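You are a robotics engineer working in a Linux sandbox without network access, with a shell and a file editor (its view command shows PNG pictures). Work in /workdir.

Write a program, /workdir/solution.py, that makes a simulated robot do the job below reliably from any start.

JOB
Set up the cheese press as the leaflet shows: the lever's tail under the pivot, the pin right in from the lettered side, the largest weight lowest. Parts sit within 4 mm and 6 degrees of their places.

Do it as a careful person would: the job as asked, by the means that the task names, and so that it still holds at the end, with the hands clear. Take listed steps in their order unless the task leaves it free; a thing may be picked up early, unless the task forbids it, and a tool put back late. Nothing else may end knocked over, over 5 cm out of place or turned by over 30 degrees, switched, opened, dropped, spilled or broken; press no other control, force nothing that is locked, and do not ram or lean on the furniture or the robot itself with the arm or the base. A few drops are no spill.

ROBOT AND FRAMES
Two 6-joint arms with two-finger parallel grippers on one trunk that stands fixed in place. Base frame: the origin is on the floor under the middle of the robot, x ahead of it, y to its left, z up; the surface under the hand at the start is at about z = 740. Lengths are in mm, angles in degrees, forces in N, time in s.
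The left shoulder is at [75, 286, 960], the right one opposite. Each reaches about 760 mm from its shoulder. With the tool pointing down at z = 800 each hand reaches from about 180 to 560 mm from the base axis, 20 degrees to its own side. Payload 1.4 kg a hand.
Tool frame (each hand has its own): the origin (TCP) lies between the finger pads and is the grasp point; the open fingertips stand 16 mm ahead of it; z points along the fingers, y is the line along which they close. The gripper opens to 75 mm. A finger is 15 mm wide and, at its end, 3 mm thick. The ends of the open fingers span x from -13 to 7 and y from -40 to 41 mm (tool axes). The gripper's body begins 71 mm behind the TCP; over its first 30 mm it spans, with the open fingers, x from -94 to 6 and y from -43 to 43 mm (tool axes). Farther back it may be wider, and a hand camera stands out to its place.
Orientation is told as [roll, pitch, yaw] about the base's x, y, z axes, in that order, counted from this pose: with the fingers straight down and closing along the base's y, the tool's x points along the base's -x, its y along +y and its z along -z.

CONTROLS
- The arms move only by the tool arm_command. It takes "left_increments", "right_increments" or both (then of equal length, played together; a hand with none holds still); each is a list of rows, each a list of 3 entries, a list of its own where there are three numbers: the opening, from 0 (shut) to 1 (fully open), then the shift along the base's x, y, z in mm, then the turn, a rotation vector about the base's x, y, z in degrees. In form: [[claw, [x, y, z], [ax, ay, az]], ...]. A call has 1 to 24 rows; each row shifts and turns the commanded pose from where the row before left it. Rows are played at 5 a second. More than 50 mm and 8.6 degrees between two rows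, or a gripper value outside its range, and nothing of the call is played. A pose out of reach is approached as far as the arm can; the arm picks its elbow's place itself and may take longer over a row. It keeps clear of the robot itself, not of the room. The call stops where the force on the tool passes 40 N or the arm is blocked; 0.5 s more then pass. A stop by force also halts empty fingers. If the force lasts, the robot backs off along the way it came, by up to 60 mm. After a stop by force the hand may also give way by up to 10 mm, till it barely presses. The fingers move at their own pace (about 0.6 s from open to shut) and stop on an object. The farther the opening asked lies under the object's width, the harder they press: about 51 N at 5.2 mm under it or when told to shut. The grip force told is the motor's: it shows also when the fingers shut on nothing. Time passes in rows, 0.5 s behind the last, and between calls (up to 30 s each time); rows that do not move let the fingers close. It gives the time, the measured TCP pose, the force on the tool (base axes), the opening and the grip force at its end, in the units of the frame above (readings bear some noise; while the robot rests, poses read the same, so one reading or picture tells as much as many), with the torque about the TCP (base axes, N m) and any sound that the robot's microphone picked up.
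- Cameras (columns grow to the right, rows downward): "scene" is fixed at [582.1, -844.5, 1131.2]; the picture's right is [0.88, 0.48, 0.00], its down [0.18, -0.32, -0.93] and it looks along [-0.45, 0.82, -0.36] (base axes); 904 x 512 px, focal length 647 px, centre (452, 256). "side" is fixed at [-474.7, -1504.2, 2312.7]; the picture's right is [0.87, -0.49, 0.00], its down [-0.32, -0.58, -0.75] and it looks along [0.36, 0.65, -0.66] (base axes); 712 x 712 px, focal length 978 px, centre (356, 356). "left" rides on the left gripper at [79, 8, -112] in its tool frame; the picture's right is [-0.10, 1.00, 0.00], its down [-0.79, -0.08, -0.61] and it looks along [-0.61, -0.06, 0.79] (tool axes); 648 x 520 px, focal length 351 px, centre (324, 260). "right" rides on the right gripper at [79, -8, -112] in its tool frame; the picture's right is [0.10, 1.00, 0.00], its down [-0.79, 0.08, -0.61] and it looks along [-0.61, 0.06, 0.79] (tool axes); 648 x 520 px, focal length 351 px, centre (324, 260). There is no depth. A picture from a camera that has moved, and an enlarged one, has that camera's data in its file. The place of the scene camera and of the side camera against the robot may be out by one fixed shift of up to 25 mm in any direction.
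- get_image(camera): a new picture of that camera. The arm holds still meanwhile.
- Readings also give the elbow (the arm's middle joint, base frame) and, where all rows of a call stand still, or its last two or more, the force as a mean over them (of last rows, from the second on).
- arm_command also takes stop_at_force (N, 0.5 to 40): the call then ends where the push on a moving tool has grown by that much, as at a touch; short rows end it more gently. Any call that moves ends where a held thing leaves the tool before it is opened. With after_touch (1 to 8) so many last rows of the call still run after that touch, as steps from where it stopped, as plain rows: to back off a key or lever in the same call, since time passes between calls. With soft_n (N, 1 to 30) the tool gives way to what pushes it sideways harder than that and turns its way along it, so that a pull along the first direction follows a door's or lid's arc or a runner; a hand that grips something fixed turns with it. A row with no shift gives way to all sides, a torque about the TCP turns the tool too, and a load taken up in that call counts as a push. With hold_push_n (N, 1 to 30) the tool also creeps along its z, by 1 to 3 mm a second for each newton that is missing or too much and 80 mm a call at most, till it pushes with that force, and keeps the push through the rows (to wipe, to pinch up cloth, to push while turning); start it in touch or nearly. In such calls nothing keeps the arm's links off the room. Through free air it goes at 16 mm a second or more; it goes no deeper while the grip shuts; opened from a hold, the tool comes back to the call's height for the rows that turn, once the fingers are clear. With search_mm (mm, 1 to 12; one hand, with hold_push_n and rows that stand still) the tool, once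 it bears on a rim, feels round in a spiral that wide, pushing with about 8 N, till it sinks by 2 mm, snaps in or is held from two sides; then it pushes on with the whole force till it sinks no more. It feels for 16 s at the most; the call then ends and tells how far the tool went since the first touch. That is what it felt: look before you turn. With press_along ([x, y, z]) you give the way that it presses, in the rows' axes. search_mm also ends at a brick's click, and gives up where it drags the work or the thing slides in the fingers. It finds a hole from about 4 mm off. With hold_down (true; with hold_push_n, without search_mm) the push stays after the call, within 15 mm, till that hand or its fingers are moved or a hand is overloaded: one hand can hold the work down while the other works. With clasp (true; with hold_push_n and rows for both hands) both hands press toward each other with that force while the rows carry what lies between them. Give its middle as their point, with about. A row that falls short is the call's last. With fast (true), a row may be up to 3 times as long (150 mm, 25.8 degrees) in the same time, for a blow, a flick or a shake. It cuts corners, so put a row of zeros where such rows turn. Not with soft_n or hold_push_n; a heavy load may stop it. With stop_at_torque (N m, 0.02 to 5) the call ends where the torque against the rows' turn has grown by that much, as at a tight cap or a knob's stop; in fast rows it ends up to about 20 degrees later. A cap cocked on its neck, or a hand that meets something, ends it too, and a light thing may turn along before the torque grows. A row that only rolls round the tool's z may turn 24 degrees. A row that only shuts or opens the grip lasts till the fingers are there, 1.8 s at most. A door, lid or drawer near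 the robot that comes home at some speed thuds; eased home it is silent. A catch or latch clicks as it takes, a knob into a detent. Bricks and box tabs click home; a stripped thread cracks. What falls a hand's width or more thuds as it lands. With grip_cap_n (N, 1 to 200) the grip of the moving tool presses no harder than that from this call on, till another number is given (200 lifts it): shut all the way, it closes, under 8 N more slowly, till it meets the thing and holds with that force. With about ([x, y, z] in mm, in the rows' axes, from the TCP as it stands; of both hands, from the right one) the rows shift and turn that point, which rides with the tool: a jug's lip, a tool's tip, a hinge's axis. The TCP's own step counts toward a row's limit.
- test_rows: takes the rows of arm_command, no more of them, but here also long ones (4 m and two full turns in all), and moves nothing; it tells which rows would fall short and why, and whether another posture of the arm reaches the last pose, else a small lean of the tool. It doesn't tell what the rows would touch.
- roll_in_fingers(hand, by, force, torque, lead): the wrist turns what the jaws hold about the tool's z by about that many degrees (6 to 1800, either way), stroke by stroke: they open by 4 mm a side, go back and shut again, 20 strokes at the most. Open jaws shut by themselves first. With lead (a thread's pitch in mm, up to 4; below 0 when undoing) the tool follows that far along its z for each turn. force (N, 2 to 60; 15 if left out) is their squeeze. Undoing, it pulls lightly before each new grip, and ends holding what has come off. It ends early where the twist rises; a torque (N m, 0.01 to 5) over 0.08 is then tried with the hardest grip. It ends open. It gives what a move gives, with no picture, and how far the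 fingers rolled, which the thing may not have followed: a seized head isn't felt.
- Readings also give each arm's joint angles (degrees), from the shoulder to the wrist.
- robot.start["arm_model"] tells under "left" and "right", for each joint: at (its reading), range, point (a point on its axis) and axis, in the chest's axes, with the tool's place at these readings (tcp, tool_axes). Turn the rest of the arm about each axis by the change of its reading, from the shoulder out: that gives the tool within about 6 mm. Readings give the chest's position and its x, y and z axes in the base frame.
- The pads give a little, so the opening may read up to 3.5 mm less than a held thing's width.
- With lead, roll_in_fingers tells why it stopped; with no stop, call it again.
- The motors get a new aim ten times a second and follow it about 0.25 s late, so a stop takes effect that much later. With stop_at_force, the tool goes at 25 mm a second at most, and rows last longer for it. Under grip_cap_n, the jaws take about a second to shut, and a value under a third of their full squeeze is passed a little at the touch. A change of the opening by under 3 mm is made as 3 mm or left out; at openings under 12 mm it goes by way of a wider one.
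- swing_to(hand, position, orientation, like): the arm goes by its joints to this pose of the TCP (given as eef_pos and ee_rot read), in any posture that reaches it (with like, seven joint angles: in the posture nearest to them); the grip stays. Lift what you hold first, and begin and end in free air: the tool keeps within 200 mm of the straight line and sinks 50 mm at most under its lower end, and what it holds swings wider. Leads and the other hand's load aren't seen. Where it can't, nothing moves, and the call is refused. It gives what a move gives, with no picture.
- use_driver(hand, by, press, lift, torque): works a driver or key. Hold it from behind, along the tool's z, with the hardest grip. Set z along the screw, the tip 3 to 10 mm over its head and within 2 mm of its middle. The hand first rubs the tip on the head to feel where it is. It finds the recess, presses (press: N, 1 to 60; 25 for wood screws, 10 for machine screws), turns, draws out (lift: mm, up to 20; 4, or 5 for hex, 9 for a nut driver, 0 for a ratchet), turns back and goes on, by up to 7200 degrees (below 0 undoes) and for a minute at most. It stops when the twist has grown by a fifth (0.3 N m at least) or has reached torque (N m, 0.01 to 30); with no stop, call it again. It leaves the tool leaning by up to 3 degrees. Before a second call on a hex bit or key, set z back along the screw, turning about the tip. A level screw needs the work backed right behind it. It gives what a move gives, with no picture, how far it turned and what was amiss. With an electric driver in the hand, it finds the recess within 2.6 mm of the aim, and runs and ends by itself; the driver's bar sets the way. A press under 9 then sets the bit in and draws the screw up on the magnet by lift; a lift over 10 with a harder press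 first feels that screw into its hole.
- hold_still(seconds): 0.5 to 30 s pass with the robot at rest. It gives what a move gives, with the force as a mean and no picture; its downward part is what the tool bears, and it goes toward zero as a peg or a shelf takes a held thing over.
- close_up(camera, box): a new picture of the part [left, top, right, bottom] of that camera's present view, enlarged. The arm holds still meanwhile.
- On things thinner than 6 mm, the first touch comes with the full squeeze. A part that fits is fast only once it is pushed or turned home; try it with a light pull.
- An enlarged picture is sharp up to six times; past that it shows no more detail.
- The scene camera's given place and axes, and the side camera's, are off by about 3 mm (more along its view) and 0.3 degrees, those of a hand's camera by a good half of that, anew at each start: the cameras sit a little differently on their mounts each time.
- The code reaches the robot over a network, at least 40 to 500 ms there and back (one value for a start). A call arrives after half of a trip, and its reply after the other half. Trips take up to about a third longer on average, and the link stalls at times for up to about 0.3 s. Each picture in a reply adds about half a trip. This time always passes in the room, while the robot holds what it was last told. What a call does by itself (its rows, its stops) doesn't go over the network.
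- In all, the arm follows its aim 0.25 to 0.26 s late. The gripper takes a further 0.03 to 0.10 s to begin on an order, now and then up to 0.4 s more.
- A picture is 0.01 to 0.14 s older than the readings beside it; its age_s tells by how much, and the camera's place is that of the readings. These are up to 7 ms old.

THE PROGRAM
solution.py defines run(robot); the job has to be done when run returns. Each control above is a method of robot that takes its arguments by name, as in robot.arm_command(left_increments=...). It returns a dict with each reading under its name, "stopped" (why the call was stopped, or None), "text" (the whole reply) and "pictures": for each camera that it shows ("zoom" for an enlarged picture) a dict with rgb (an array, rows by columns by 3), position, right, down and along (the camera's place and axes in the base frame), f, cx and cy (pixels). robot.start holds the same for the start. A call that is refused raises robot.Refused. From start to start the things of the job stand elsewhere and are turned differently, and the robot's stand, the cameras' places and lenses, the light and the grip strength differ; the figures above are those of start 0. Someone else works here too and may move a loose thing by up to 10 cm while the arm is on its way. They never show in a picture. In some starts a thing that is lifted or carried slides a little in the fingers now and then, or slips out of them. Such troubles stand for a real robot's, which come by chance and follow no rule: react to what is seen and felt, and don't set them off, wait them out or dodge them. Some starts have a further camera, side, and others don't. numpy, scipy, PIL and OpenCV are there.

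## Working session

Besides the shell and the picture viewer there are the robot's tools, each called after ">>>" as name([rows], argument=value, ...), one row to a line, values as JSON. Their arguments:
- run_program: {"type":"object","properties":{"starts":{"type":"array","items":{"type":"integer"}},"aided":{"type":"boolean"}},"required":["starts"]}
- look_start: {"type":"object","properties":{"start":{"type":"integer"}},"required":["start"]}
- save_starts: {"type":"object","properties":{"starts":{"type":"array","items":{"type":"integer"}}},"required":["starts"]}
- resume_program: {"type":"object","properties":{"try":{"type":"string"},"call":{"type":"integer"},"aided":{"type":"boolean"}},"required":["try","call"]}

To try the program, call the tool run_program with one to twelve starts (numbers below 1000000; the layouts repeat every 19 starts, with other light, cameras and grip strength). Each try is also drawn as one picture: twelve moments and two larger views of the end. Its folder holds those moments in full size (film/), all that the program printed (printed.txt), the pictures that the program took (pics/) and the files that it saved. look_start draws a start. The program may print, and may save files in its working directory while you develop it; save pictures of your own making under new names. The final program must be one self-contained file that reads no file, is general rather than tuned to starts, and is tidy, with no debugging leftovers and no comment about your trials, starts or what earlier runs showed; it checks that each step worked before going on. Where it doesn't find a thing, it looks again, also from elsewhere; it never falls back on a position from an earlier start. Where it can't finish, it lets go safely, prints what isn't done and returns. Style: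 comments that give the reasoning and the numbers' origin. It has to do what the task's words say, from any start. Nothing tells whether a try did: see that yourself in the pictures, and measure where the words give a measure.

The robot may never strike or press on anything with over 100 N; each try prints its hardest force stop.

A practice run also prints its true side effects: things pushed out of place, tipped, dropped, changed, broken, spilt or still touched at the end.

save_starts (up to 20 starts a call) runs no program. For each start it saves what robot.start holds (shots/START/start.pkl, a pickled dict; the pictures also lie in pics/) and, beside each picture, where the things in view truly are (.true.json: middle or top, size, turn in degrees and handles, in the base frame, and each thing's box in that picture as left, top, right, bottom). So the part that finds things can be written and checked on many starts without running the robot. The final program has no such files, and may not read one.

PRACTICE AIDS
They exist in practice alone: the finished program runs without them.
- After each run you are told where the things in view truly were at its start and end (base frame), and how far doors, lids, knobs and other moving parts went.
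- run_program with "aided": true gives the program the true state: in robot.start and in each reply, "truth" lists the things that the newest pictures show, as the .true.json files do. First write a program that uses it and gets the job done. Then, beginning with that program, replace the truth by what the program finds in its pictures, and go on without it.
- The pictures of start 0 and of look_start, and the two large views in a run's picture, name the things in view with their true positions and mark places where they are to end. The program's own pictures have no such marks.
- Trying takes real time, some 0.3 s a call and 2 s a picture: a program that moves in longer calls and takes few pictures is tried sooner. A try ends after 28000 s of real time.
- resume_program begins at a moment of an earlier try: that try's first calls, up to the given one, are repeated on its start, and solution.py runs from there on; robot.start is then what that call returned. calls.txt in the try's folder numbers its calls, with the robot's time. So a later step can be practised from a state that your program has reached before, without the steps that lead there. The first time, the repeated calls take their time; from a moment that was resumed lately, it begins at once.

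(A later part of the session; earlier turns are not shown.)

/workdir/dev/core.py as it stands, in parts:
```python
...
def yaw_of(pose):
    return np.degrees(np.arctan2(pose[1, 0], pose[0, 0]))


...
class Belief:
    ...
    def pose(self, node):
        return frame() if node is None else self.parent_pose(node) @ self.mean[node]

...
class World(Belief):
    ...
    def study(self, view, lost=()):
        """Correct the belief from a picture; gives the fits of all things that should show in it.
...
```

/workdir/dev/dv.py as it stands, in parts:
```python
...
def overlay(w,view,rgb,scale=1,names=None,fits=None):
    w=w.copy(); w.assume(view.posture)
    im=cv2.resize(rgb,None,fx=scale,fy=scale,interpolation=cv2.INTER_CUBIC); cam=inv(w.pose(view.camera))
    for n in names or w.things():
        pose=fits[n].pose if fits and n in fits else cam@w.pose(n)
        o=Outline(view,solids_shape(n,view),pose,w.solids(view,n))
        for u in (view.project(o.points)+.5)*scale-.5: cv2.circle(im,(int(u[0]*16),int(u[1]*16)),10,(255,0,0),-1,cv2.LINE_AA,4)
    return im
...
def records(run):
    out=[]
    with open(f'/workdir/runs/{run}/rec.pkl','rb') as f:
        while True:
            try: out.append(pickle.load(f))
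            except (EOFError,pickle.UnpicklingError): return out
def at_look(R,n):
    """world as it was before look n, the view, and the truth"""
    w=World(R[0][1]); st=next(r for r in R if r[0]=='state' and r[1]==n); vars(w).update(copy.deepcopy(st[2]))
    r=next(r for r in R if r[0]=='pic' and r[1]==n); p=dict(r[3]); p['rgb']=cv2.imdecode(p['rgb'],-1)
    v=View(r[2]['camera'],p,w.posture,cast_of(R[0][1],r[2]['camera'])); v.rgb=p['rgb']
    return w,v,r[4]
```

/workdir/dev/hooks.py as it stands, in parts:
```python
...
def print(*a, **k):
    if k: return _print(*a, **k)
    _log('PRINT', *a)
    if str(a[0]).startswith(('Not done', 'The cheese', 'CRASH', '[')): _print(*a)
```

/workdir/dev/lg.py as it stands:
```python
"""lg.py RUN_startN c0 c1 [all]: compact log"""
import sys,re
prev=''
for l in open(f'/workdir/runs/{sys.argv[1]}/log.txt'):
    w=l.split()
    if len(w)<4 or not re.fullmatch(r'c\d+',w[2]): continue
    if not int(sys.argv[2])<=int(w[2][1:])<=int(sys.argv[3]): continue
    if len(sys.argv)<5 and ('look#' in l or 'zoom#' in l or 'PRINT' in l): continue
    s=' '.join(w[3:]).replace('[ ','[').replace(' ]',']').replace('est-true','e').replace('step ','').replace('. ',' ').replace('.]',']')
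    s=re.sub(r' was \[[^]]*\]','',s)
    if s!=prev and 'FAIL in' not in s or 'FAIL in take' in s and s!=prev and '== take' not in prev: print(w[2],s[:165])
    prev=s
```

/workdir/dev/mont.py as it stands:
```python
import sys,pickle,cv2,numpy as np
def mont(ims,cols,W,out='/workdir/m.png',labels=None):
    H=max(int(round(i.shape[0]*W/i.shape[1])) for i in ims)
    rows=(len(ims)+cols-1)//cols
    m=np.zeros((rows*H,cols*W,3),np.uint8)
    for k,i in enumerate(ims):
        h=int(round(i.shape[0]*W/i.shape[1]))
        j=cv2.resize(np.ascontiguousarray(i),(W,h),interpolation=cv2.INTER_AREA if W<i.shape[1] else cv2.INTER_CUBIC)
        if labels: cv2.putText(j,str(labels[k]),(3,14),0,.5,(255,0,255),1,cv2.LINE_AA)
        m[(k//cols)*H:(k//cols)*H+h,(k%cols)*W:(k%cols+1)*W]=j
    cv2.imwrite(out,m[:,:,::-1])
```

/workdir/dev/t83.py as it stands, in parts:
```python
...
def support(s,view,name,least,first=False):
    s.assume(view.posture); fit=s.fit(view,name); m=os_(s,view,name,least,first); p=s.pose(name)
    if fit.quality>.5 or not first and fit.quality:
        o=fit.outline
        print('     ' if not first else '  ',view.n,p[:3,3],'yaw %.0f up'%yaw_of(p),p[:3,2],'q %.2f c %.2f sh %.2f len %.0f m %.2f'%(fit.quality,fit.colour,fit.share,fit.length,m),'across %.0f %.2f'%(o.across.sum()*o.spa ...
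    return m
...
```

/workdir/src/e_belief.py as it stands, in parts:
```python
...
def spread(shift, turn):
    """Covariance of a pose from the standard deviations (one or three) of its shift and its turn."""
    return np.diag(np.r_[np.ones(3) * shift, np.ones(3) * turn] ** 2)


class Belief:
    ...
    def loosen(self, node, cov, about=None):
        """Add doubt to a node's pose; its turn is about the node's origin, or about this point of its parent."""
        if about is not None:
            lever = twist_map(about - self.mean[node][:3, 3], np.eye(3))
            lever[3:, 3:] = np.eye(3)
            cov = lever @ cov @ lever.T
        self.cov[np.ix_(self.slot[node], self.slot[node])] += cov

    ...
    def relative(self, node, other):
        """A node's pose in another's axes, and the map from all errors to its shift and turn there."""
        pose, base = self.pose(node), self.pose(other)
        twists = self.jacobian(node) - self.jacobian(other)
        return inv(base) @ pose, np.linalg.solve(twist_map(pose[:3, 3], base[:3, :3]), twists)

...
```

```bash
cd /workdir; cat src/d_view.py; sed -n 1,174p src/b_models.py
```

```text
# ---------------------------------------------------------------------------------------- pictures

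def thinned(rows, count):
    """At most so many rows, evenly chosen."""
    return rows[np.linspace(0, len(rows) - 1, min(count, len(rows))).astype(int)]


def hidden(points, eye, solids):
    """Which points the solids (shape, pose, margin) hide from the eye."""
    result = np.zeros(len(points), bool)
    for shape, pose, margin in solids:
        middle, rays = apply(pose, shape.middle) - eye, unit(points - eye)
        near = ~result & (norm(np.cross(rays, middle)) < shape.radius + margin)
        if near.any():
            into = inv(pose)
            result[near] = shape.hides(apply(into, points[near]), apply(into, eye), margin)
    return result


class View:
    """A picture, with the posture that the arms had when it was taken.  Points are in camera axes."""
    FAINT = 1.5     # a slope of so many Lab units a pixel counts as half an edge; grain stays under 1

    def __init__(self, camera, picture, posture, cast=1.0):
        self.camera, self.posture = camera + ' camera', posture
        self.focal, self.centre = picture['f'], np.array([picture['cx'], picture['cy']]) - 0.5
        self.lab = cv2.cvtColor(np.float32(picture['rgb'] / cast / 255).clip(0, 1), cv2.COLOR_RGB2Lab)
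        self.size = np.array(self.lab.shape[1::-1])

    def project(self, points):
        return points[..., :2] * (self.focal / np.maximum(points[..., 2:], 1)) + self.centre

    def shows(self, points):
        pixels = self.project(points)
        return (points[..., 2] > 30) & ((pixels > 3) & (pixels < self.size - 4)).all(-1)

    @staticmethod
    def read(image, pixels, border=cv2.BORDER_CONSTANT):
        """The image's values at rows of pixels."""
        pixels = pixels.astype(np.float32)
        return np.concatenate([cv2.remap(image, pixels[i:i + 30000], None, cv2.INTER_LINEAR, borderMode=border)
                               for i in range(0, len(pixels), 30000)])

    @lru_cache(maxsize=4)
    def smooth(self, blur):
        """The picture blurred, with hue counting for more than shade."""
        return cv2.GaussianBlur(self.lab * np.float32([1, 1.5, 1.5]), (0, 0), blur)

    @lru_cache(maxsize=12)
    def field(self, blur):
        """Edge direction as cosine and sine of its double angle, of length 1 at a clear edge."""
        image = self.smooth(0.6 * blur)
        u, v = cv2.Sobel(image, -1, 1, 0) / 8, cv2.Sobel(image, -1, 0, 1) / 8
        power = (u * u + v * v).sum(2, keepdims=True) + self.FAINT ** 2 * min(1, 2.5 / blur) ** 2
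        field = np.dstack([(u * u - v * v).sum(2), (2 * u * v).sum(2)]) / power
        return cv2.GaussianBlur(field, (0, 0), 0.5 * blur)

    @lru_cache(maxsize=9)
    def colour(self, name):
        """1 where the picture has the thing's colour."""
        return cv2.inRange(cv2.GaussianBlur(self.lab, (0, 0), 1), *zip(*COLOURS[name])) / np.float32(255)

    def edge_near(self, pixels, normals, reach):
        """Offset along each normal of the nearest clear edge, and its clearness from 0 to 1."""
        blur = max(0.7, round(reach / 4, 1))
        steps = np.linspace(-reach, reach, 21)
        along, across = normals[:, None, ::-1] * [blur, -blur], normals[:, None] * blur
        line = pixels[:, None] + steps[:, None] * normals[:, None]
        rise = sum(sign * self.read(self.smooth(blur), line + sign * across + k * along, cv2.BORDER_REPLICATE)
                   for sign in (1, -1) for k in (-2, 0, 2))
        rise = norm(rise) / 3
        before, at, after = rise[:, :-2], rise[:, 1:-1], rise[:, 2:]
        clear = ((at >= before) & (at > after)) * at ** 2 / (at ** 2 + (4 * self.FAINT) ** 2)
        best = np.arange(len(at)), (clear * np.exp(-2 * (steps[1:-1] / reach) ** 2)).argmax(1)
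        vertex = 0.5 * (before - after)[best] / np.minimum((before - 2 * at + after)[best], -1e-6)
        return steps[1:-1][best[1]] + reach / 10 * vertex.clip(-1, 1), clear[best]


class Outline:
    """The edges and the skin of a shape that a picture shows, at a pose in camera axes."""

    def __init__(self, view, shape, pose, solids=(), count=400):
        edges = shape.edges_from(inv(pose)[:3, 3])
        points, tangents = apply(pose, edges[:, :3]), edges[:, 3:6] @ pose[:3, :3].T
        strides = view.project(points + shape.FINE * tangents) - view.project(points)
        length = np.cumsum(norm(strides) * view.shows(points))
        self.spacing = max(3.0, length[-1] / count)
        keep = np.flatnonzero(np.diff(length // self.spacing, prepend=0))
        eye, itself = np.zeros(3), (shape, pose, -0.3)
        keep = keep[~hidden(points[keep], eye, [itself, *solids])]
        self.points, self.weights = points[keep], edges[keep, 6]
        self.across = self.weights * (abs(edges[keep, 3]) < 0.7)    # of the edges that do not run along x
        self.normals = unit(strides[keep, ::-1] * [-1, 1])
        self.doubled = np.c_[self.normals[:, 0] ** 2 - self.normals[:, 1] ** 2, 2 * self.normals.prod(1)]
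        self.length = self.spacing * self.weights.sum()     # in pixels
        skin = apply(pose, thinned(shape.paint, count // 2))
        skin = skin[~hidden(skin, eye, [itself])]
        self.skin = skin[view.shows(skin) & ~hidden(skin, eye, solids)]
        self.share = len(self.skin) / max(len(skin), 1)     # so much of the shape is in plain view
        self.view, self.origin = view, pose[:3, 3]

    def reach(self):
        """How far the edges spread across the line of sight; their size in the picture tells their distance."""
        middle = self.points.mean(0)
        return norm(np.cross(self.points - middle, unit(middle))).max()

    def slopes(self, points):
        """How the pixels of points move with a shift and a turn of the shape: (n, 2, 6)."""
        x, y, z = points.T
        pinhole = np.moveaxis([[1 / z, 0 * z, -x / z ** 2], [0 * z, 1 / z, -y / z ** 2]], 2, 0) * self.view.focal
        return np.dstack([pinhole, np.radians(np.cross((points - self.origin)[:, None], pinhole))])

    def normal_slopes(self):
        return np.einsum('ni,nij->nj', self.normals, self.slopes(self.points))

    def edge_score(self, pixels, blur, mask=None):
        """From -1 to 1: how well the edges, put at each row of pixels, lie along those of the picture."""
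        blur = 2 ** (round(2 * np.log2(max(blur, 1))) / 2)      # in half octaves, so that fields can be reused
        field, weights = self.view.read(self.view.field(blur), pixels), self.weights / self.weights.sum()
        if mask is None:
            return field.reshape(len(pixels), -1) @ (self.doubled * weights[:, None]).ravel()
        seen = self.view.read(mask, pixels)
        return (np.einsum('pnk,nk->pn', field, self.doubled) * seen) @ weights / np.sqrt(np.maximum(seen @ weights, 0.2))


class Fit:
    """A thing's pose in camera axes, fitted to a picture from a guess with a covariance."""
    LEAST = 40      # pixels of edge that a fit needs

    def __init__(self, view, name, guess, cov, solids):
        self.view, self.name, self.solids = view, name, solids
        self.pose, self.quality = guess, 0.0
        self.shape = solids_shape(name, view)
        if self.search(cov) and self.refine(guess, np.linalg.inv(cov)):
            self.judge()

    def trace(self, count):
        self.outline = Outline(self.view, self.shape, self.pose, self.solids, count)
        self.length, self.share = self.outline.length, self.outline.share
        return self.length > self.LEAST

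    def search(self, cov):
        """Try poses at random, then ever closer round the best ones in an ever sharper picture."""
        if not self.trace(300):
            return False
        view, outline, random = self.view, self.outline, np.random.default_rng(0)
        root = np.linalg.cholesky(cov)
        _, spreads, axes = np.linalg.svd(outline.normal_slopes() @ root, full_matrices=False)
        spreads, root = spreads / np.sqrt(len(outline.points)), root @ axes.T
        skin = thinned(outline.skin, 30)
        points = np.vstack([outline.points, skin])
        pixels, slopes = view.project(points), (outline.slopes(points) @ root).reshape(-1, len(spreads))
        blur, n = np.clip(spreads[0] / 2.5, 1.4, 8), len(outline.points)
        tries = 1.4 * random.normal(size=(int(np.clip(150 * np.prod(1 + spreads / blur), 400, 5000)), len(spreads)))
        for blur in np.maximum(blur / 1.6 ** np.arange(2 + int(np.log(blur / 1.4) / np.log(1.6))), 1.4):
            moved = pixels + (tries @ slopes.T).reshape(len(tries), -1, 2)
            score = outline.edge_score(moved[:, :n], blur) - 0.004 * (tries ** 2).sum(1)
            if len(skin):
                score += 0.2 * view.read(view.colour(self.name), moved[:, n:]).mean(1)
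            best = tries[np.argsort(-score)[:25]]
            jitter = random.normal(size=(24, *best.shape)) * np.minimum(0.6, 0.5 * blur / (spreads + 1e-9))
            tries = np.vstack([best, *(best + jitter)])
        self.pose = nudged(self.pose, root @ best[0])
        return True

    def refine(self, guess, stiffness):
        """Pull the outline onto the nearest edges; keep the equations for the filter."""
        for reach in (4, 3, 2.5, 2.5):
            if not self.trace(500):
                return False
            outline = self.outline
            # Edges are found to half a pixel, and the models are true to 0.25 mm.
            noise = np.hypot(0.5, 0.25 * self.view.focal / np.median(outline.points[:, 2]))
            reach *= max(1, noise / 0.8)
            offsets, clear = self.view.edge_near(self.view.project(outline.points), outline.normals, reach)
            weights = outline.weights * clear / (1 + (2.5 * offsets / reach) ** 2) ** 2
            # Neighbours along an edge err alike, so all points together count as 40 at the most.
            weights = np.sqrt(weights / (1 + weights.sum() / 40))[:, None] / noise
            rows = np.linalg.qr(weights * np.c_[outline.normal_slopes(), offsets], mode='r')
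            self.slopes, self.offsets, self.at = rows[:6, :6], rows[:6, 6], self.pose
            pull = self.slopes.T @ self.offsets - stiffness @ difference(guess, self.pose)
            self.pose = nudged(self.pose, np.linalg.solve(self.slopes.T @ self.slopes + stiffness, pull))
        self.met = clear * np.exp(-(offsets / (2 * noise)) ** 2)
        return True

    def judge(self):
        view, outline = self.view, self.outline
        self.edges = np.average(self.met, weights=outline.weights)
        self.aligned = outline.edge_score(view.project(outline.points)[None], 1.4)[0]
        self.colour = view.read(view.colour(self.name), view.project(outline.skin)[None]).mean() if len(outline.skin) > 4 else 0.5
        self.quality = (self.edges + self.aligned) / 2 * min(1, 0.6 + self.colour)

    def telling(self):
        """The lever's bar fits anywhere along itself and either way round; only its spike and its ends tell."""
        across = self.outline.across
        return self.name != 'lever' or across.sum() * self.outline.spacing > 100 and self.met @ across > 0.45 * across.sum()


def solids_shape(name, view):
    return hand_shape(view.posture[name][1]) if name in HANDS else SHAPES[name]


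# ------------------------------------------------------------------------------------------ models
# All sizes of the kit and of the hand were measured in enlarged pictures.  A thing's origin is the
# middle of its foot, unless its function says otherwise.

def rectangle(x0, x1, y, z):
    return [[x0, -y, z], [x1, -y, z], [x1, y, z], [x0, y, z]]


def base_shape():
    """Origin on the table under the mold's axis; x runs along the lever, the lettered side is -y."""
    s = Shape().box([-109.7, -75, 0], [210.8, 75, 21], 12)
    s.path(rectangle(-109.7, 210.8, 75, 20.8), closed=True).path(rectangle(-109.7, 210.6, 74.8, 0), 0.3, True)
    # The post: its slot is 18 wide, begins at z = 127 and has a back wall at x = -98.
    s.box([-110, -24.5, 22], [-70, 24.5, 127], 10).box([-110, -9, 127], [-98, 9, 185], 10)
    s.box([-110, -24.5, 127], [-70, -9, 185], 10).box([-110, 9, 127], [-70, 24.5, 185], 10)
    half = [(-110, 24.5), (-70, 24.5), (-70, 9), (-98, 9)]
    s.path([[x, y, 185] for x, y in half] + [[x, -y, 185] for x, y in half[::-1]], closed=True)
    s.path([[-70, -9, 127], [-70, 9, 127]])
    pivot = frame([-83, 0, 168.5]) @ ALONG_Y
    s.tube(0, 5, -26.5, 26.5, pivot).side(5, -9, 5, 9, pivot)
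    for sign in (1, -1):
        s.ring(5, sign * 26.3, 1.0, pivot)
        for x, y in half[:3]:
            s.path([[x, sign * y, 22], [x, sign * y, 185]], 1.0 if y > 9 else 0.5)
        for x in (-47.4, 47.4):
            peg = frame([x, sign * 47.4, 0])
            s.tube(0, 4, 22, 31, peg).side(4, 22, 4, 30.5, peg).ring(4, 22, 0.5, peg).ring(3.7, 30.4, 0.5, peg)
    return s


def pan_shape():
    s = Shape().drum(59, 62.1, 3.7, 18.7).tube(0, 59.5, 0, 4.5)
    return s.ring(59.1, 18.4).ring(58.9, 4.5, 0.3)


def plate_shape():
    s = Shape().drum(0, 57.4, 1.5, 5.8).drum(48, 50.9, 5.9, 21)
    return s.ring(48.2, 20.6, 0.6).ring(47.8, 5.9, 0.3)


def mold_shape():
    """The curd fills it up to z = 45."""
    s = Shape().drum(42.8, 46.5, 1, 68.6, 0.6).tube(0, 44, 0, 45)
    return s.ring(42.7, 67.4, 0.5)


def follower_shape():
    return Shape().drum(0, 42, 0.6, 12.1).drum(11.3, 20, 12.3, 36.2).ring(11.2, 34.8).ring(12.8, 36.2, 0.3)


def plunger_shape():
    """The lever passes along x; the holes lie along y at z = 62."""
    s = Shape().drum(0, 11, 0, 38).box([-13.7, -17, 38], [13.7, 17, 50])
    s.box([-13.7, -17, 50], [13.7, -8.7, 76]).box([-13.7, 8.7, 50], [13.7, 17, 76])
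    half = [(17, 38), (17, 76), (8.7, 76), (8.7, 50)]
    fork = half + [(-y, z) for y, z in half[::-1]]
    for x in (-13.7, 13.7):
        s.path([[x, y, z] for y, z in fork], closed=True)
    for y, z in fork:
        s.path([[-13.7, y, z], [13.7, y, z]])
    for y in (-17, -8.7, 8.7, 17):
        s.ring(4.0, y, 1.5, frame([0, 0, 62]) @ ALONG_Y)
    return s


def lever_shape():
    """Origin under its hole, x from the tail to the spike.  Its long edges weigh less: they fit either way round."""
    profile = [(195, 0), (195, 24), (-93.3, 24), (-97, 20), (-97, 0)]
    s = Shape().box([-93.3, -8, 0], [195, 8, 24]).hull([[x, y, z] for x, z in profile[2:] + [(-92, 0)] for y in (-8, 8)])
    for x, z in profile[:4]:
        s.path([[x, -8, z], [x, 8, z]], 1.0 if x > 0 else 0.6)
    for y in (-8, 8):
        for (x0, z0), (x1, z1), weight in zip(profile, profile[1:] + profile[:1], (1.0, 0.4, 0.6, 0.8, 0.25)):
            s.path([[x0, y, z0], [x1, y, z1]], weight)
        s.ring(4.3, y, 1.5, frame([0, 0, 12]) @ ALONG_Y)
    spike = frame([SPIKE, 0, 0])
    s.drum(0, 15, 24, 26, 0, spike).tube(0, 4, 26, 72, spike).side(4, 26, 4, 72, spike)
    return s.ring(2.2, 74, 0.6, spike)


def pin_shape():
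    """Origin on its axis under the head, x towards the tip.  The head's flats face z, and its ends are bevelled."""
    a = np.radians(np.arange(0, 360, 60))
    rings = [np.c_[np.full(6, x), r * np.cos(a), r * np.sin(a)]
             for x, r in ((-18, 9.6), (0, 9.6), (-17.2, 10.4), (-0.8, 10.4))]
    s = Shape().hull(np.vstack(rings)).path(rings[0], closed=True).path(rings[1], closed=True)
    for p, q in zip(*rings[2:]):
        s.path([p, q])
    s.skin = np.vstack([s.skin] + [rings[2] * [0, 0.99, 0.99] + x * X for x in (-15, -12, -9, -6, -3)])
    s.paint = s.skin[24:]   # the shank is of steel
    s.tube(0, 3.4, 0, 37, ALONG_X).tube(0, 1.4, 37, 42, ALONG_X).ring(1.4, 42, 1.5, ALONG_X)
    return s.side(3.4, 0, 3.4, 37, ALONG_X).side(3.4, 37, 1.4, 42, ALONG_X)


def weight_shape(radius):
    return Shape().drum(4.5, radius, 0, 14).ring(4.5, 12.5).ring(5.7, 14, 0.5)


def board_shape():
    s = Shape().box([-110, -150, 0], [110, 150, 10], 20)
    return s.path(rectangle(-110, 110, 150, 9.7), closed=True).path(rectangle(-110, 110, 150, 0.3), 0.3, True)


def holder_shape():
    """The ring on the right parts board that the plunger may stand in."""
    return Shape().drum(12, 20, 0, 14).ring(12, 14)


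def leaflet_shape():
    """Origin under the middle of the sheet's lower edge; the sheet leans back along x."""
    sheet = np.array([[0, -210, 4], [0, 210, 4], [151, 210, 264], [151, -210, 264]], float)
    s = Shape().hull(np.vstack([sheet, [[193, y, 0] for y in (-210, 0, 210)]])).path(sheet, closed=True)
    s.paint = np.array([[151 * h, y, 5 + 260 * h] for h in spaced(0.03, 0.97, 0.08) for y in spaced(-203, 203, 30)])
    return s


@lru_cache(maxsize=8)
def hand_shape(opening):
    """What the hand hides and shows, in the tool frame; a finger is a thin triangle with its back towards -x."""
    s = Shape().box([-100, -45, -100], [10, 45, -64], 40).tube(0, 32, -190, -100, frame([-45, 0, 0]))
    back = [(5.3, 0, 15.8), (-5.6, 0, 15.8), (-19, 0, 0.3), (-29.2, 0, -16), (-42, 0, -35.7)]
    side = [(5.3, 3.2, 13.8), (6.8, 5.6, -7.7), (7.4, 7, -15.7), (9.8, 17.8, -47.7)]
    waist = [back[3], side[2], (7.4, 0, -16), (-29.2, 3, -16)]
    root = [(10, 0, -64), (10, 22.5, -62), (-60, 0, -64), (-60, 22, -64)]
    for sign in (1, -1):
        tip, middle, end, back_edge, side_edge = ((np.array(corners) + Y * opening / 2) * [1, sign, 1]
                                                  for corners in (back[:3] + side[:2], waist, root, back, side))
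        s.hull(np.vstack([tip, middle])).hull(np.vstack([middle, end])).path(back_edge).path(side_edge)
    return s


def hand_balls(opening, side):
    """The hand with its camera as balls (x, y, z, radius) in the tool frame."""
    balls = []
    for z in (14.2, 11, 7, 2, -3, -9, -16, -24, -33, -43, -55):
        half = np.interp(-z, [-14, 8, 16, 55], [1.6, 2.8, 3.5, 11])
        back = np.interp(-z, [-15.8, -0.3, 16, 29, 40, 45], [-6, -19.5, -32, -50, -72, -96])
        front = np.interp(-z, [-14, 55], [5.3, 10])
        for x in spaced(back + half, front - half, max(5, 2 * half)):
            balls += [(x, sign * (opening / 2 + half), z, half) for sign in (1, -1)]
    balls += [(x, y, -80, 18) for x in (-90, -63, -37, -10) for y in (-33, 0, 33)]
    balls += [(-45, 0, z, 33) for z in (-115, -145, -175)] + [(-90, 0, -110, 20)]
    balls += [(x, 4 * side, -125, 8) for x in (0, 15, 30, 45, 60, 72)] + [(89, 9 * side, -123, 18)]
    return np.array(balls, float)


SPIKE = 170.0   # the spike's place along the lever
WEIGHTS = {'large weight': 29.0, 'medium weight': 24.0, 'small weight': 19.0}
SHAPES = {'base': base_shape(), 'pan': pan_shape(), 'plate': plate_shape(), 'mold': mold_shape(),
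          'follower': follower_shape(), 'plunger': plunger_shape(), 'lever': lever_shape(), 'pin': pin_shape(),
          **{name: weight_shape(radius) for name, radius in WEIGHTS.items()},
          'left board': board_shape(), 'right board': board_shape(), 'holder': holder_shape(),
          'leaflet': leaflet_shape()}
ROUND = ('pan', 'plate', 'mold', 'follower', 'holder', *WEIGHTS)
FLOORS = {'left board': (-110, 110, 150, 10), 'right board': (-110, 110, 150, 10), 'base': (-110, 210, 75, 22)}
# The blocks on the parts boards that the lever and the pin lie on or between, in the axes of those two.
RESTS = {'lever': Shape().box([-60, -17, 0], [-40, 17, 8]).box([100, -17, 0], [120, 17, 8]),
         'pin': Shape().box([21, -12, -9], [29, 12, -3.5])}
# The beam with the mast and the feet of both arms on it, in the chest's axes.  The beam is drawn 22 mm
# too large, because the robot's own guard keeps the hands that far from it.
TRUNK = Shape().box([-162, -472, -182], [162, 472, -73], 200).tube(0, 35, -95, 520)
TRUNK.tube(0, 55, -95, 40, frame([60, 300, 0])).tube(0, 55, -95, 40, frame([60, -300, 0]))

# Colours as ranges of CIE L, a, b once a camera's cast is taken out, wide enough for shade and for
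# what a thing reflects.  The table (a about -6) falls into none of them.
WOOD, GREY = ((25, 100), (-5, 14), (9, 45)), ((30, 100), (-4, 6), (-9, 16))
IRON, BROWN = ((8, 80), (-3.5, 5), (-9, 9)), ((12, 88), (5, 45), (5, 55))
BLUE, BRASS = ((8, 80), (-12, 25), (-70, -11)), ((20, 100), (-18, 18), (30, 95))
ANY = ((0, 100), (-128, 128), (-128, 128))
COLOURS = {'base': WOOD, 'pan': GREY, 'plate': BLUE, 'mold': GREY, 'follower': BROWN, 'plunger': WOOD,
           'lever': BROWN, 'pin': BRASS, **{name: IRON for name in WEIGHTS}, 'left board': WOOD,
           'right board': WOOD, 'holder': BROWN, 'leaflet': GREY, 'left': ANY, 'right': ANY}
```

```bash
cd /workdir/dev; cat > t84.py <<'EOF'
"""t84.py RUN name looks: overlay the belief (before next look) on recorded looks"""
from dv import *
run,N=sys.argv[1],sys.argv[2].replace('_',' '); R=records(run); ims=[]
for n in map(int,sys.argv[3:]):
    w,v,T=at_look(R,n); w.study(v); p=w.pose(N); print(n,p[:3,3].round(1),yaw_of(p),p[:3,2].round(2),p[:3,0].round(2))
    ims.append(overlay(w,v,v.rgb,1,[N]))
mont(ims,2,648)
EOF
OMP_NUM_THREADS=1 python3 t84.py 028_start316 lever 137 139 140 141 142 159
```

```text
137 [437.8 455.5 744.1] -0.7811512622072624 [-0.01  0.    1.  ] [ 1.   -0.01  0.01]
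139 [438.1 454.1 744.5] 0.18853215072657634 [-0.02  0.01  1.  ] [1.   0.   0.02]
140 [438.  453.8 744.8] 0.6719857738292939 [-0.02  0.01  1.  ] [1.   0.01 0.02]
141 [438.1 453.7 744.4] 1.057625871356736 [-0.02  0.01  1.  ] [1.   0.02 0.02]
142 [436.5 453.7 744.6] 0.9748829433636108 [-0.    0.01  1.  ] [1.   0.02 0.  ]
159 [434.8 454.2 744.1] 0.8602229983361017 [0. 0. 1.] [ 1.    0.02 -0.  ]
```

View /workdir/m.png

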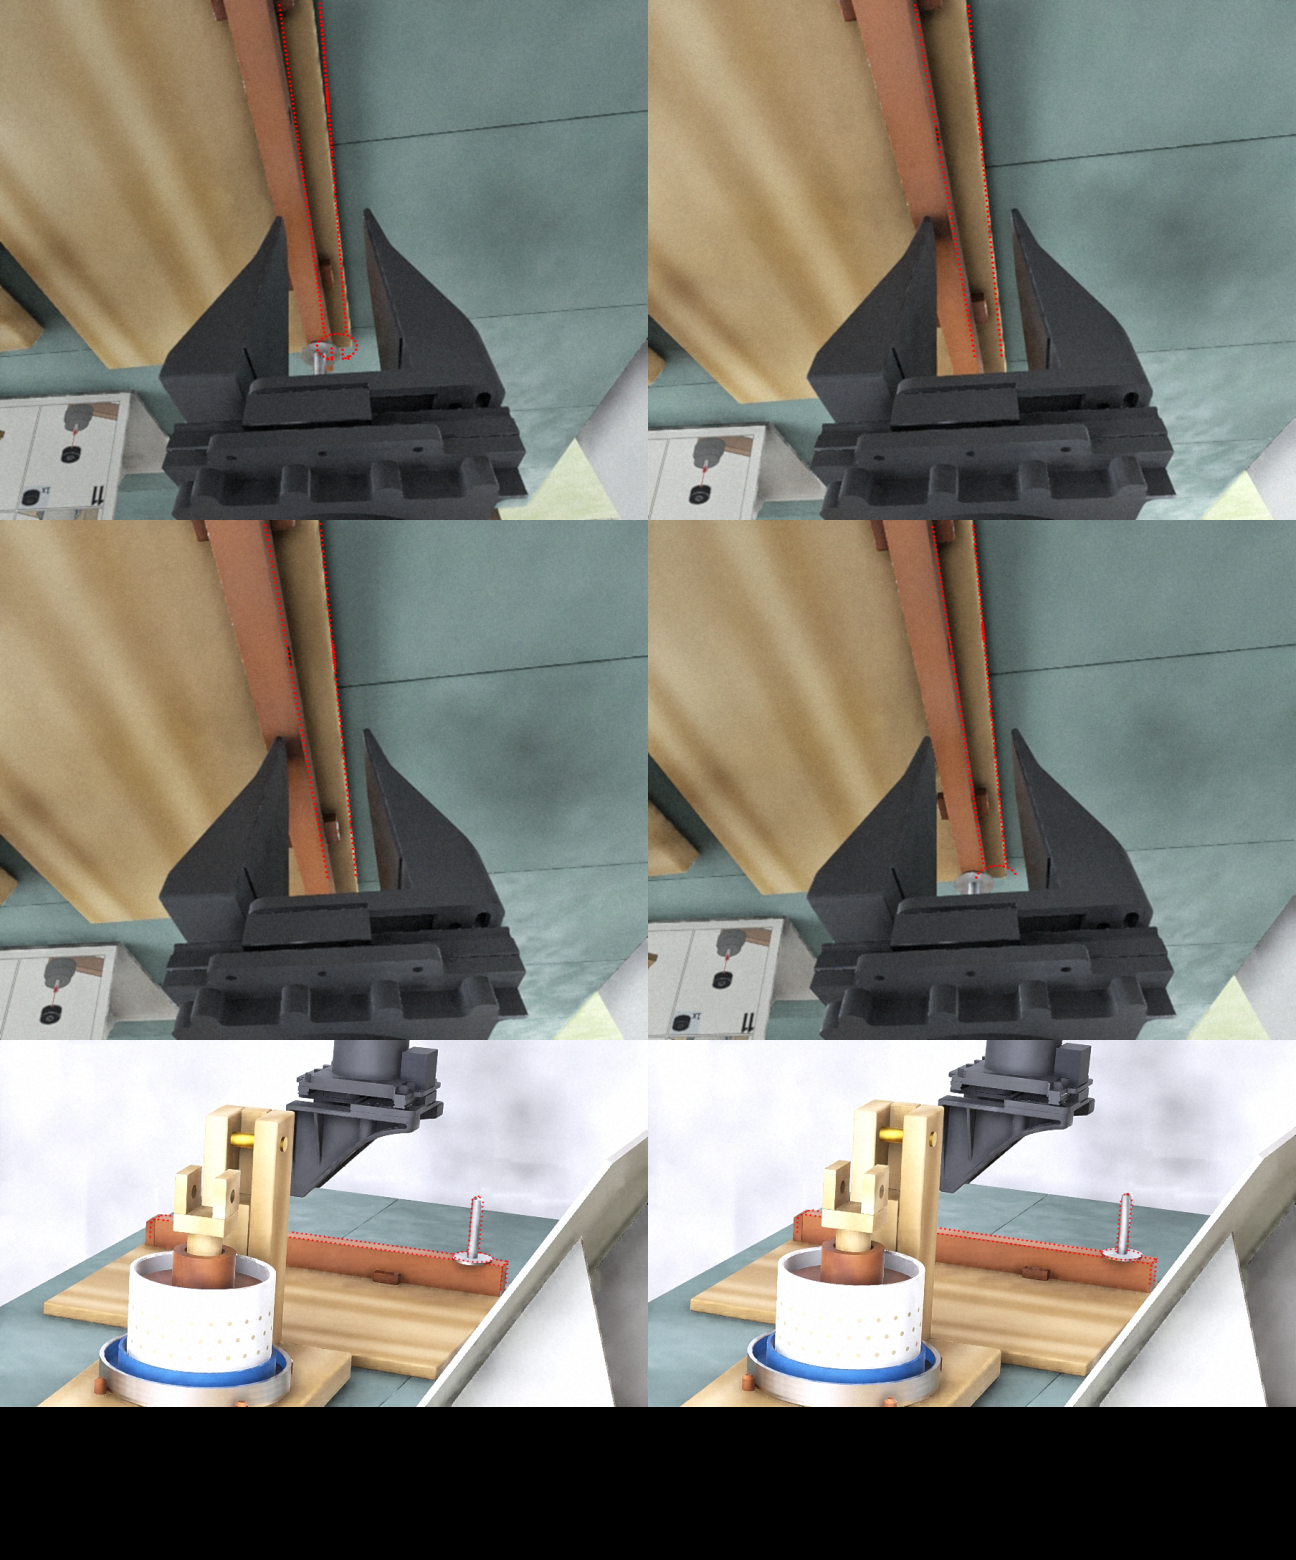

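```bash
cd /workdir/dev; cat > t85.py <<'EOF'
from dv import *
np.set_printoptions(suppress=True,precision=1,linewidth=200)
run,N=sys.argv[1],sys.argv[2].replace('_',' '); R=records(run); ims=[]
for n in map(int,sys.argv[3:]):
  for d in (0,4,6,8,12):
    w,v,T=at_look(R,n); 
    p,rows=w.relative(N,'base'); sd=np.sqrt(np.diag(rows@w.cov@rows.T))
    w.loosen(N,spread(d,d/3)); f=w.study(v); p=w.pose(N); print(n,d,sd,p[:3,3].round(1),'q %.2f c %.2f'%(f[N].quality,f[N].colour))
EOF
OMP_NUM_THREADS=1 python3 t85.py 028_start316 lever 137 138 141 143; cat ../src/e_belief.py | sed -n 1,205p
```

```text
137 0 [0.7 0.4 0.4 0.1 0.5 0.2] [437.8 455.5 744.1] q 0.44 c 0.72
137 4 [0.7 0.4 0.4 0.1 0.5 0.2] [443.9 454.1 746.2] q 0.63 c 0.64
137 6 [0.7 0.4 0.4 0.1 0.5 0.2] [444.2 453.9 744.8] q 0.63 c 0.64
137 8 [0.7 0.4 0.4 0.1 0.5 0.2] [438.5 435.5 749.3] q 0.70 c 0.91
137 12 [0.7 0.4 0.4 0.1 0.5 0.2] [443.4 438.3 752.3] q 0.64 c 0.90
138 0 [0.4 0.5 0.4 0.3 0.4 0.2] [438.1 454.2 744.3] q 0.69 c 0.79
138 4 [0.4 0.5 0.4 0.3 0.4 0.2] [438.2 453.9 741.6] q 0.70 c 0.78
138 6 [0.4 0.5 0.4 0.3 0.4 0.2] [438.3 453.9 740.9] q 0.70 c 0.77
138 8 [0.4 0.5 0.4 0.3 0.4 0.2] [438.1 453.8 736.3] q 0.84 c 0.68
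138 12 [0.4 0.5 0.4 0.3 0.4 0.2] [438.2 454.  760.3] q 0.87 c 0.44
141 0 [0.4 0.7 0.6 0.5 0.4 0.2] [438.1 453.7 744.4] q 0.67 c 0.49
141 4 [0.4 0.7 0.6 0.5 0.4 0.2] [441.6 455.  745.6] q 0.77 c 0.48
141 6 [0.4 0.7 0.6 0.5 0.4 0.2] [437.9 437.2 751.4] q 0.74 c 0.97
141 8 [0.4 0.7 0.6 0.5 0.4 0.2] [435.9 436.9 751.1] q 0.71 c 0.98
141 12 [0.4 0.7 0.6 0.5 0.4 0.2] [438.3 437.2 751.7] q 0.75 c 0.97
143 0 [0.4 0.3 0.3 0.1 0.3 0.2] [436.4 453.8 744.6] q 0.64 c 0.50
143 4 [0.4 0.3 0.3 0.1 0.3 0.2] [433.3 453.7 738.4] q 0.52 c 0.74
143 6 [0.4 0.3 0.3 0.1 0.3 0.2] [437.7 436.  749.1] q 0.74 c 0.92
143 8 [0.4 0.3 0.3 0.1 0.3 0.2] [438.6 435.4 749.2] q 0.76 c 0.92
143 12 [0.4 0.3 0.3 0.1 0.3 0.2] [435.8 437.1 750.7] q 0.72 c 0.91
# ------------------------------------------------------------------------------------------ belief

def tool_pose(reading, hand):
    turn = Rotation.from_euler('xyz', reading[hand + '_ee_rot'], degrees=True).as_matrix()
    return frame(reading[hand + '_eef_pos'], turn @ DOWN)


def camera_pose(picture):
    return frame(picture['position'], np.transpose([picture['right'], picture['down'], picture['along']]))


def cast_of(start, camera):
    """How strongly a camera shows red, green and blue, told by the grey bodies of the hands."""
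    picture, body = start['pictures'][camera], Shape().box([-60, -25, -95], [0, 25, -70]).skin
    view = View(camera, picture, None)
    points = np.vstack([apply(inv(camera_pose(picture)) @ tool_pose(start, hand), body)
                        for hand in HANDS if camera in (hand, 'scene')])
    if view.shows(points).sum() < 100:
        return 1.0
    greys = view.read(picture['rgb'], view.project(points[view.shows(points)])[None])[0] + 1.0
    return np.median(greys / greys.mean(1, keepdims=True), 0)


def spread(shift, turn):
    """Covariance of a pose from the standard deviations (one or three) of its shift and its turn."""
    return np.diag(np.r_[np.ones(3) * shift, np.ones(3) * turn] ** 2)


class Belief:
    """A Kalman filter over a tree of poses: things, tools and cameras, each given against its parent.

    A tool hangs on its arm's root by the joint readings, which are off by an offset and by a sag that
    grows with the load's lever.  What these two do not explain is the tool's own small pose.
    """
    WOBBLE = spread(1.0, 0.25)  # what was left when such a model was fitted to pictures of the kit
    GATE = 45.0                 # chi-square of up to six values; past it a measurement is no mere noise

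    def __init__(self, start):
        self.chest = frame(start['chest position'], np.transpose(start['chest axes']))
        self.chains = {hand: Chain(start['arm_model'][hand], self.chest) for hand in HANDS}
        self.posture = self.posture_of(start)
        self.mean, self.parent, self.slot, self.cov = {}, {}, {}, np.zeros((0, 0))
        # Spreads follow the task's figures for the cameras and the readings.
        self.set('scene camera', camera_pose(start['pictures']['scene']), spread(15, 0.3))
        for hand, side in HANDS.items():
            self.set(hand + ' root', frame(), spread(6, 0.3))
            self.set(hand + ' offsets', np.zeros(6), spread(1.2, 3))
            self.set(hand + ' sag', np.zeros(6), spread(0.5, 0.5))
            self.set(hand, frame(), self.WOBBLE)
            mount = inv(tool_pose(start, hand)) @ camera_pose(start['pictures'][hand])
            self.set(hand + ' camera', mount, spread(1.8, 0.2), hand)
            # The tool's place is read about right in the middle of the work, whatever the offsets are.
            middle = frame([400, 300 * side, 880], DOWN)
            twists = self.jacobian(hand, self.chains[hand].solve(middle)[0])
            moves = twists[:3] + np.cross(twists[3:].T, middle[:3, 3]).T
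            root = self.slot[hand + ' root'][:3]
            moves[:, root] = 0
            self.transform(root, np.eye(len(self.cov))[root] - moves)

    def posture_of(self, reading):
        """Joint angles and opening of each arm; the pose is read more finely than the joints are."""
        return {hand: (self.chains[hand].solve(tool_pose(reading, hand))[0], reading[hand + '_opening'])
                for hand in HANDS}

    def assume(self, posture):
        """Take up a new posture.

        A tool's own small pose is forgotten over some 15 degrees of joint travel, and a part of it
        (the 0.3 mm of noise in the readings) with any move.
        """
        for hand in HANDS:
            travel = np.abs(posture[hand][0] - self.posture[hand][0]).max()
            kept = 0.95 * np.exp(-travel / 15) if travel > 0.005 else 1.0
            self.mean[hand] = between(frame(), self.mean[hand], kept)
            self.transform(self.slot[hand], kept * np.eye(len(self.cov))[self.slot[hand]])
            self.loosen(hand, (1 - kept ** 2) * self.WOBBLE)
        self.posture = posture

    def set(self, node, mean, cov, parent=None):
        """Enter a node anew, unrelated to the others."""
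        if node not in self.slot:
            self.slot[node] = len(self.cov) + np.arange(6)
            self.cov = block_diag(self.cov, cov)
        self.cov[self.slot[node]] = self.cov[:, self.slot[node]] = 0
        self.mean[node], self.parent[node] = mean, parent
        self.loosen(node, cov)

    def loosen(self, node, cov, about=None):
        """Add doubt to a node's pose; its turn is about the node's origin, or about this point of its parent."""
        if about is not None:
            lever = twist_map(about - self.mean[node][:3, 3], np.eye(3))
            lever[3:, 3:] = np.eye(3)
            cov = lever @ cov @ lever.T
        self.cov[np.ix_(self.slot[node], self.slot[node])] += cov

    def transform(self, slots, rows):
        """Make these errors linear functions of all errors."""
        self.cov[slots] = rows @ self.cov
        self.cov[:, slots] = self.cov @ rows.T

    def copy(self):
        twin = copy.copy(self)
        twin.mean, twin.parent, twin.slot, twin.cov = dict(self.mean), dict(self.parent), dict(self.slot), self.cov.copy()
        return twin

    def things(self):
        return [name for name in self.mean if name in SHAPES]

    def levers(self, hand, joints):
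        """The lever of a load at the tool about each joint, in units of 400 mm."""
        points, axes = self.chains[hand].lines(joints)
        return (np.cross(self.chains[hand].tool(joints)[..., None, :3, 3] - points, -Z) * axes).sum(-1) / 400

    def bent(self, hand, joints):
        """The true joint angles for these readings."""
        return joints + self.mean[hand + ' offsets'] + self.mean[hand + ' sag'] * self.levers(hand, joints)

    def flange(self, hand, joints=None):
        joints = self.posture[hand][0] if joints is None else joints
        return self.mean[hand + ' root'] @ self.chains[hand].tool(self.bent(hand, joints))

    def joints_for(self, hand, poses):
        """The joint readings at which the tool truly has these poses, and the reach to spare."""
        true, spare = self.chains[hand].solve(inv(self.mean[hand + ' root']) @ poses @ inv(self.mean[hand]))
        joints = true - self.mean[hand + ' offsets']
        return joints + true - self.bent(hand, joints), spare

    def parent_pose(self, node):
        return self.flange(node) if node in HANDS else self.pose(self.parent[node])

    def pose(self, node):
        return frame() if node is None else self.parent_pose(node) @ self.mean[node]

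    def jacobian(self, node, joints=None):
        """Maps the errors of all nodes to this node's twist about the origin."""
        if node is None:
            return np.zeros((6, len(self.cov)))
        if node in HANDS:
            joints = self.posture[node][0] if joints is None else joints
            parent, root = self.flange(node, joints), self.mean[node + ' root']
            points, axes = self.chains[node].lines(self.bent(node, joints))
            points, axes = apply(root, points), np.radians(axes @ root[:3, :3].T)
            twists = self.jacobian(node + ' root')
            twists[:, self.slot[node + ' offsets']] = np.c_[np.cross(points, axes), axes].T
            twists[:, self.slot[node + ' sag']] = twists[:, self.slot[node + ' offsets']] * self.levers(node, joints)
        else:
            parent, twists = self.parent_pose(node), self.jacobian(self.parent[node])
        twists[:, self.slot[node]] = twist_map(apply(parent, self.mean[node][:3, 3]), parent[:3, :3])
        return twists

    def relative(self, node, other):
        """A node's pose in another's axes, and the map from all errors to its shift and turn there."""
        pose, base = self.pose(node), self.pose(other)
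        twists = self.jacobian(node) - self.jacobian(other)
        return inv(base) @ pose, np.linalg.solve(twist_map(pose[:3, 3], base[:3, :3]), twists)

    def attach(self, node, parent):
        """From now on the node moves with this parent."""
        self.mean[node], rows = self.relative(node, parent)
        self.parent[node] = parent
        self.transform(self.slot[node], rows)

    def relabel(self, node, likeness):
        """Turn a node's axes by one of its symmetries; what rests on it stays where it is."""
        children = [child for child in self.parent if self.parent[child] == node]
        for child in children:
            self.attach(child, None)
        self.mean[node] = self.mean[node] @ likeness
        for child in children:
            self.attach(child, node)

    def update(self, node, other, at, slopes, offsets, noise):
        """Take in: slopes @ (the node's pose in the other's axes, less `at`) = offsets.  False if unlikely."""
        before = self.mean
        for rounds in range(3):
            pose, rows = self.relative(node, other)
            rows = slopes @ rows
            miss = offsets - slopes @ difference(at, pose) + (rows @ step if rounds else 0)
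            weight = np.linalg.inv(rows @ self.cov @ rows.T + noise)
            gain = self.cov @ rows.T @ weight
            step = gain @ miss
            self.mean = {key: (nudged if mean.ndim == 2 else np.add)(mean, step[self.slot[key]])
                         for key, mean in before.items()}
        self.surprise = miss @ weight @ miss
        if self.surprise > self.GATE:
            self.mean = before
            return False
        self.cov = self.cov - gain @ rows @ self.cov
        self.cov = (self.cov + self.cov.T) / 2
        return True

    def observe(self, fit):
        """Take in a fit.  Its edges share errors of light and model, which more edges do not lessen."""
        distance = norm(fit.at[:3, 3])
        sight = unit(fit.at[:3, 3])
        floor = spread(0.1 + 0.2 * distance / fit.view.focal, np.degrees(0.25 / fit.shape.radius))
        floor[:3, :3] += np.outer(sight, sight) * (0.2 * distance / fit.outline.reach()) ** 2
        noise = np.eye(6) + fit.slopes @ floor @ fit.slopes.T
        return self.update(fit.name, fit.view.camera, fit.at, fit.slopes, fit.offsets, noise)

    def constrain(self, node, other, pose, shift, turn):
        """Take in that the node has this pose in the other's axes, within these standard deviations."""
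        return self.update(node, other, pose, np.eye(6), np.zeros(6), spread(shift, turn))
```

```bash
cd /workdir/dev; export OMP_NUM_THREADS=1; python3 lg.py 028_start317 190 240 | cut -c1-200 | head -30; python3 raw.py 2 648 028_start317:92 028_start317:95 2>&1 | tail -3; cat raw.py
```

```text
c190 T miss [-0.6 -0.5 -1 -0.3 0.3 -0] ex -0.7 lead [0.9 -3.3 -3.8] true [-0.1 1.3 76] e [0.4 -1 0.4] F [-0.6, 1.3, 2.0]
c191 grip 52 -> 51.7
c191 LEFT follower true [-0.1 1.3 76] e [0.4 -1 0.4]
c194 glanced true [-0.1 1.3 76] e [0.3 -0.6 0]
c194 HOME follower true [-0.1 1.3 76] e [0.3 -0.6 0] turn [-0.1 -0.1 119.9]
c194 == take plunger
c194 PLAN plunger right cost 2.6 home pad [0 0 49.9] lean 55
c201 grip 0 -> 27.1
c202 DROPPED plunger at 63 gap 0.0 None
c203 == locate plunger
c204 find plunger False [583 -203 754]
c227 == locate plunger
c228 find plunger False [583 -203 754]
"""raw.py cols W RUN:n ... raw pictures"""
from dv import *
ims=[];L=[];RR={}
for a in sys.argv[3:]:
    run,n=a.split(':'); n=int(n)
    if run not in RR: RR={run:records(run)}
    r=next(r for r in RR[run] if r[0]=='pic' and r[1]==n); ims.append(cv2.imdecode(r[3]['rgb'],-1)); L.append(a[-12:])
mont(ims,int(sys.argv[1]),int(sys.argv[2]),labels=L)
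```

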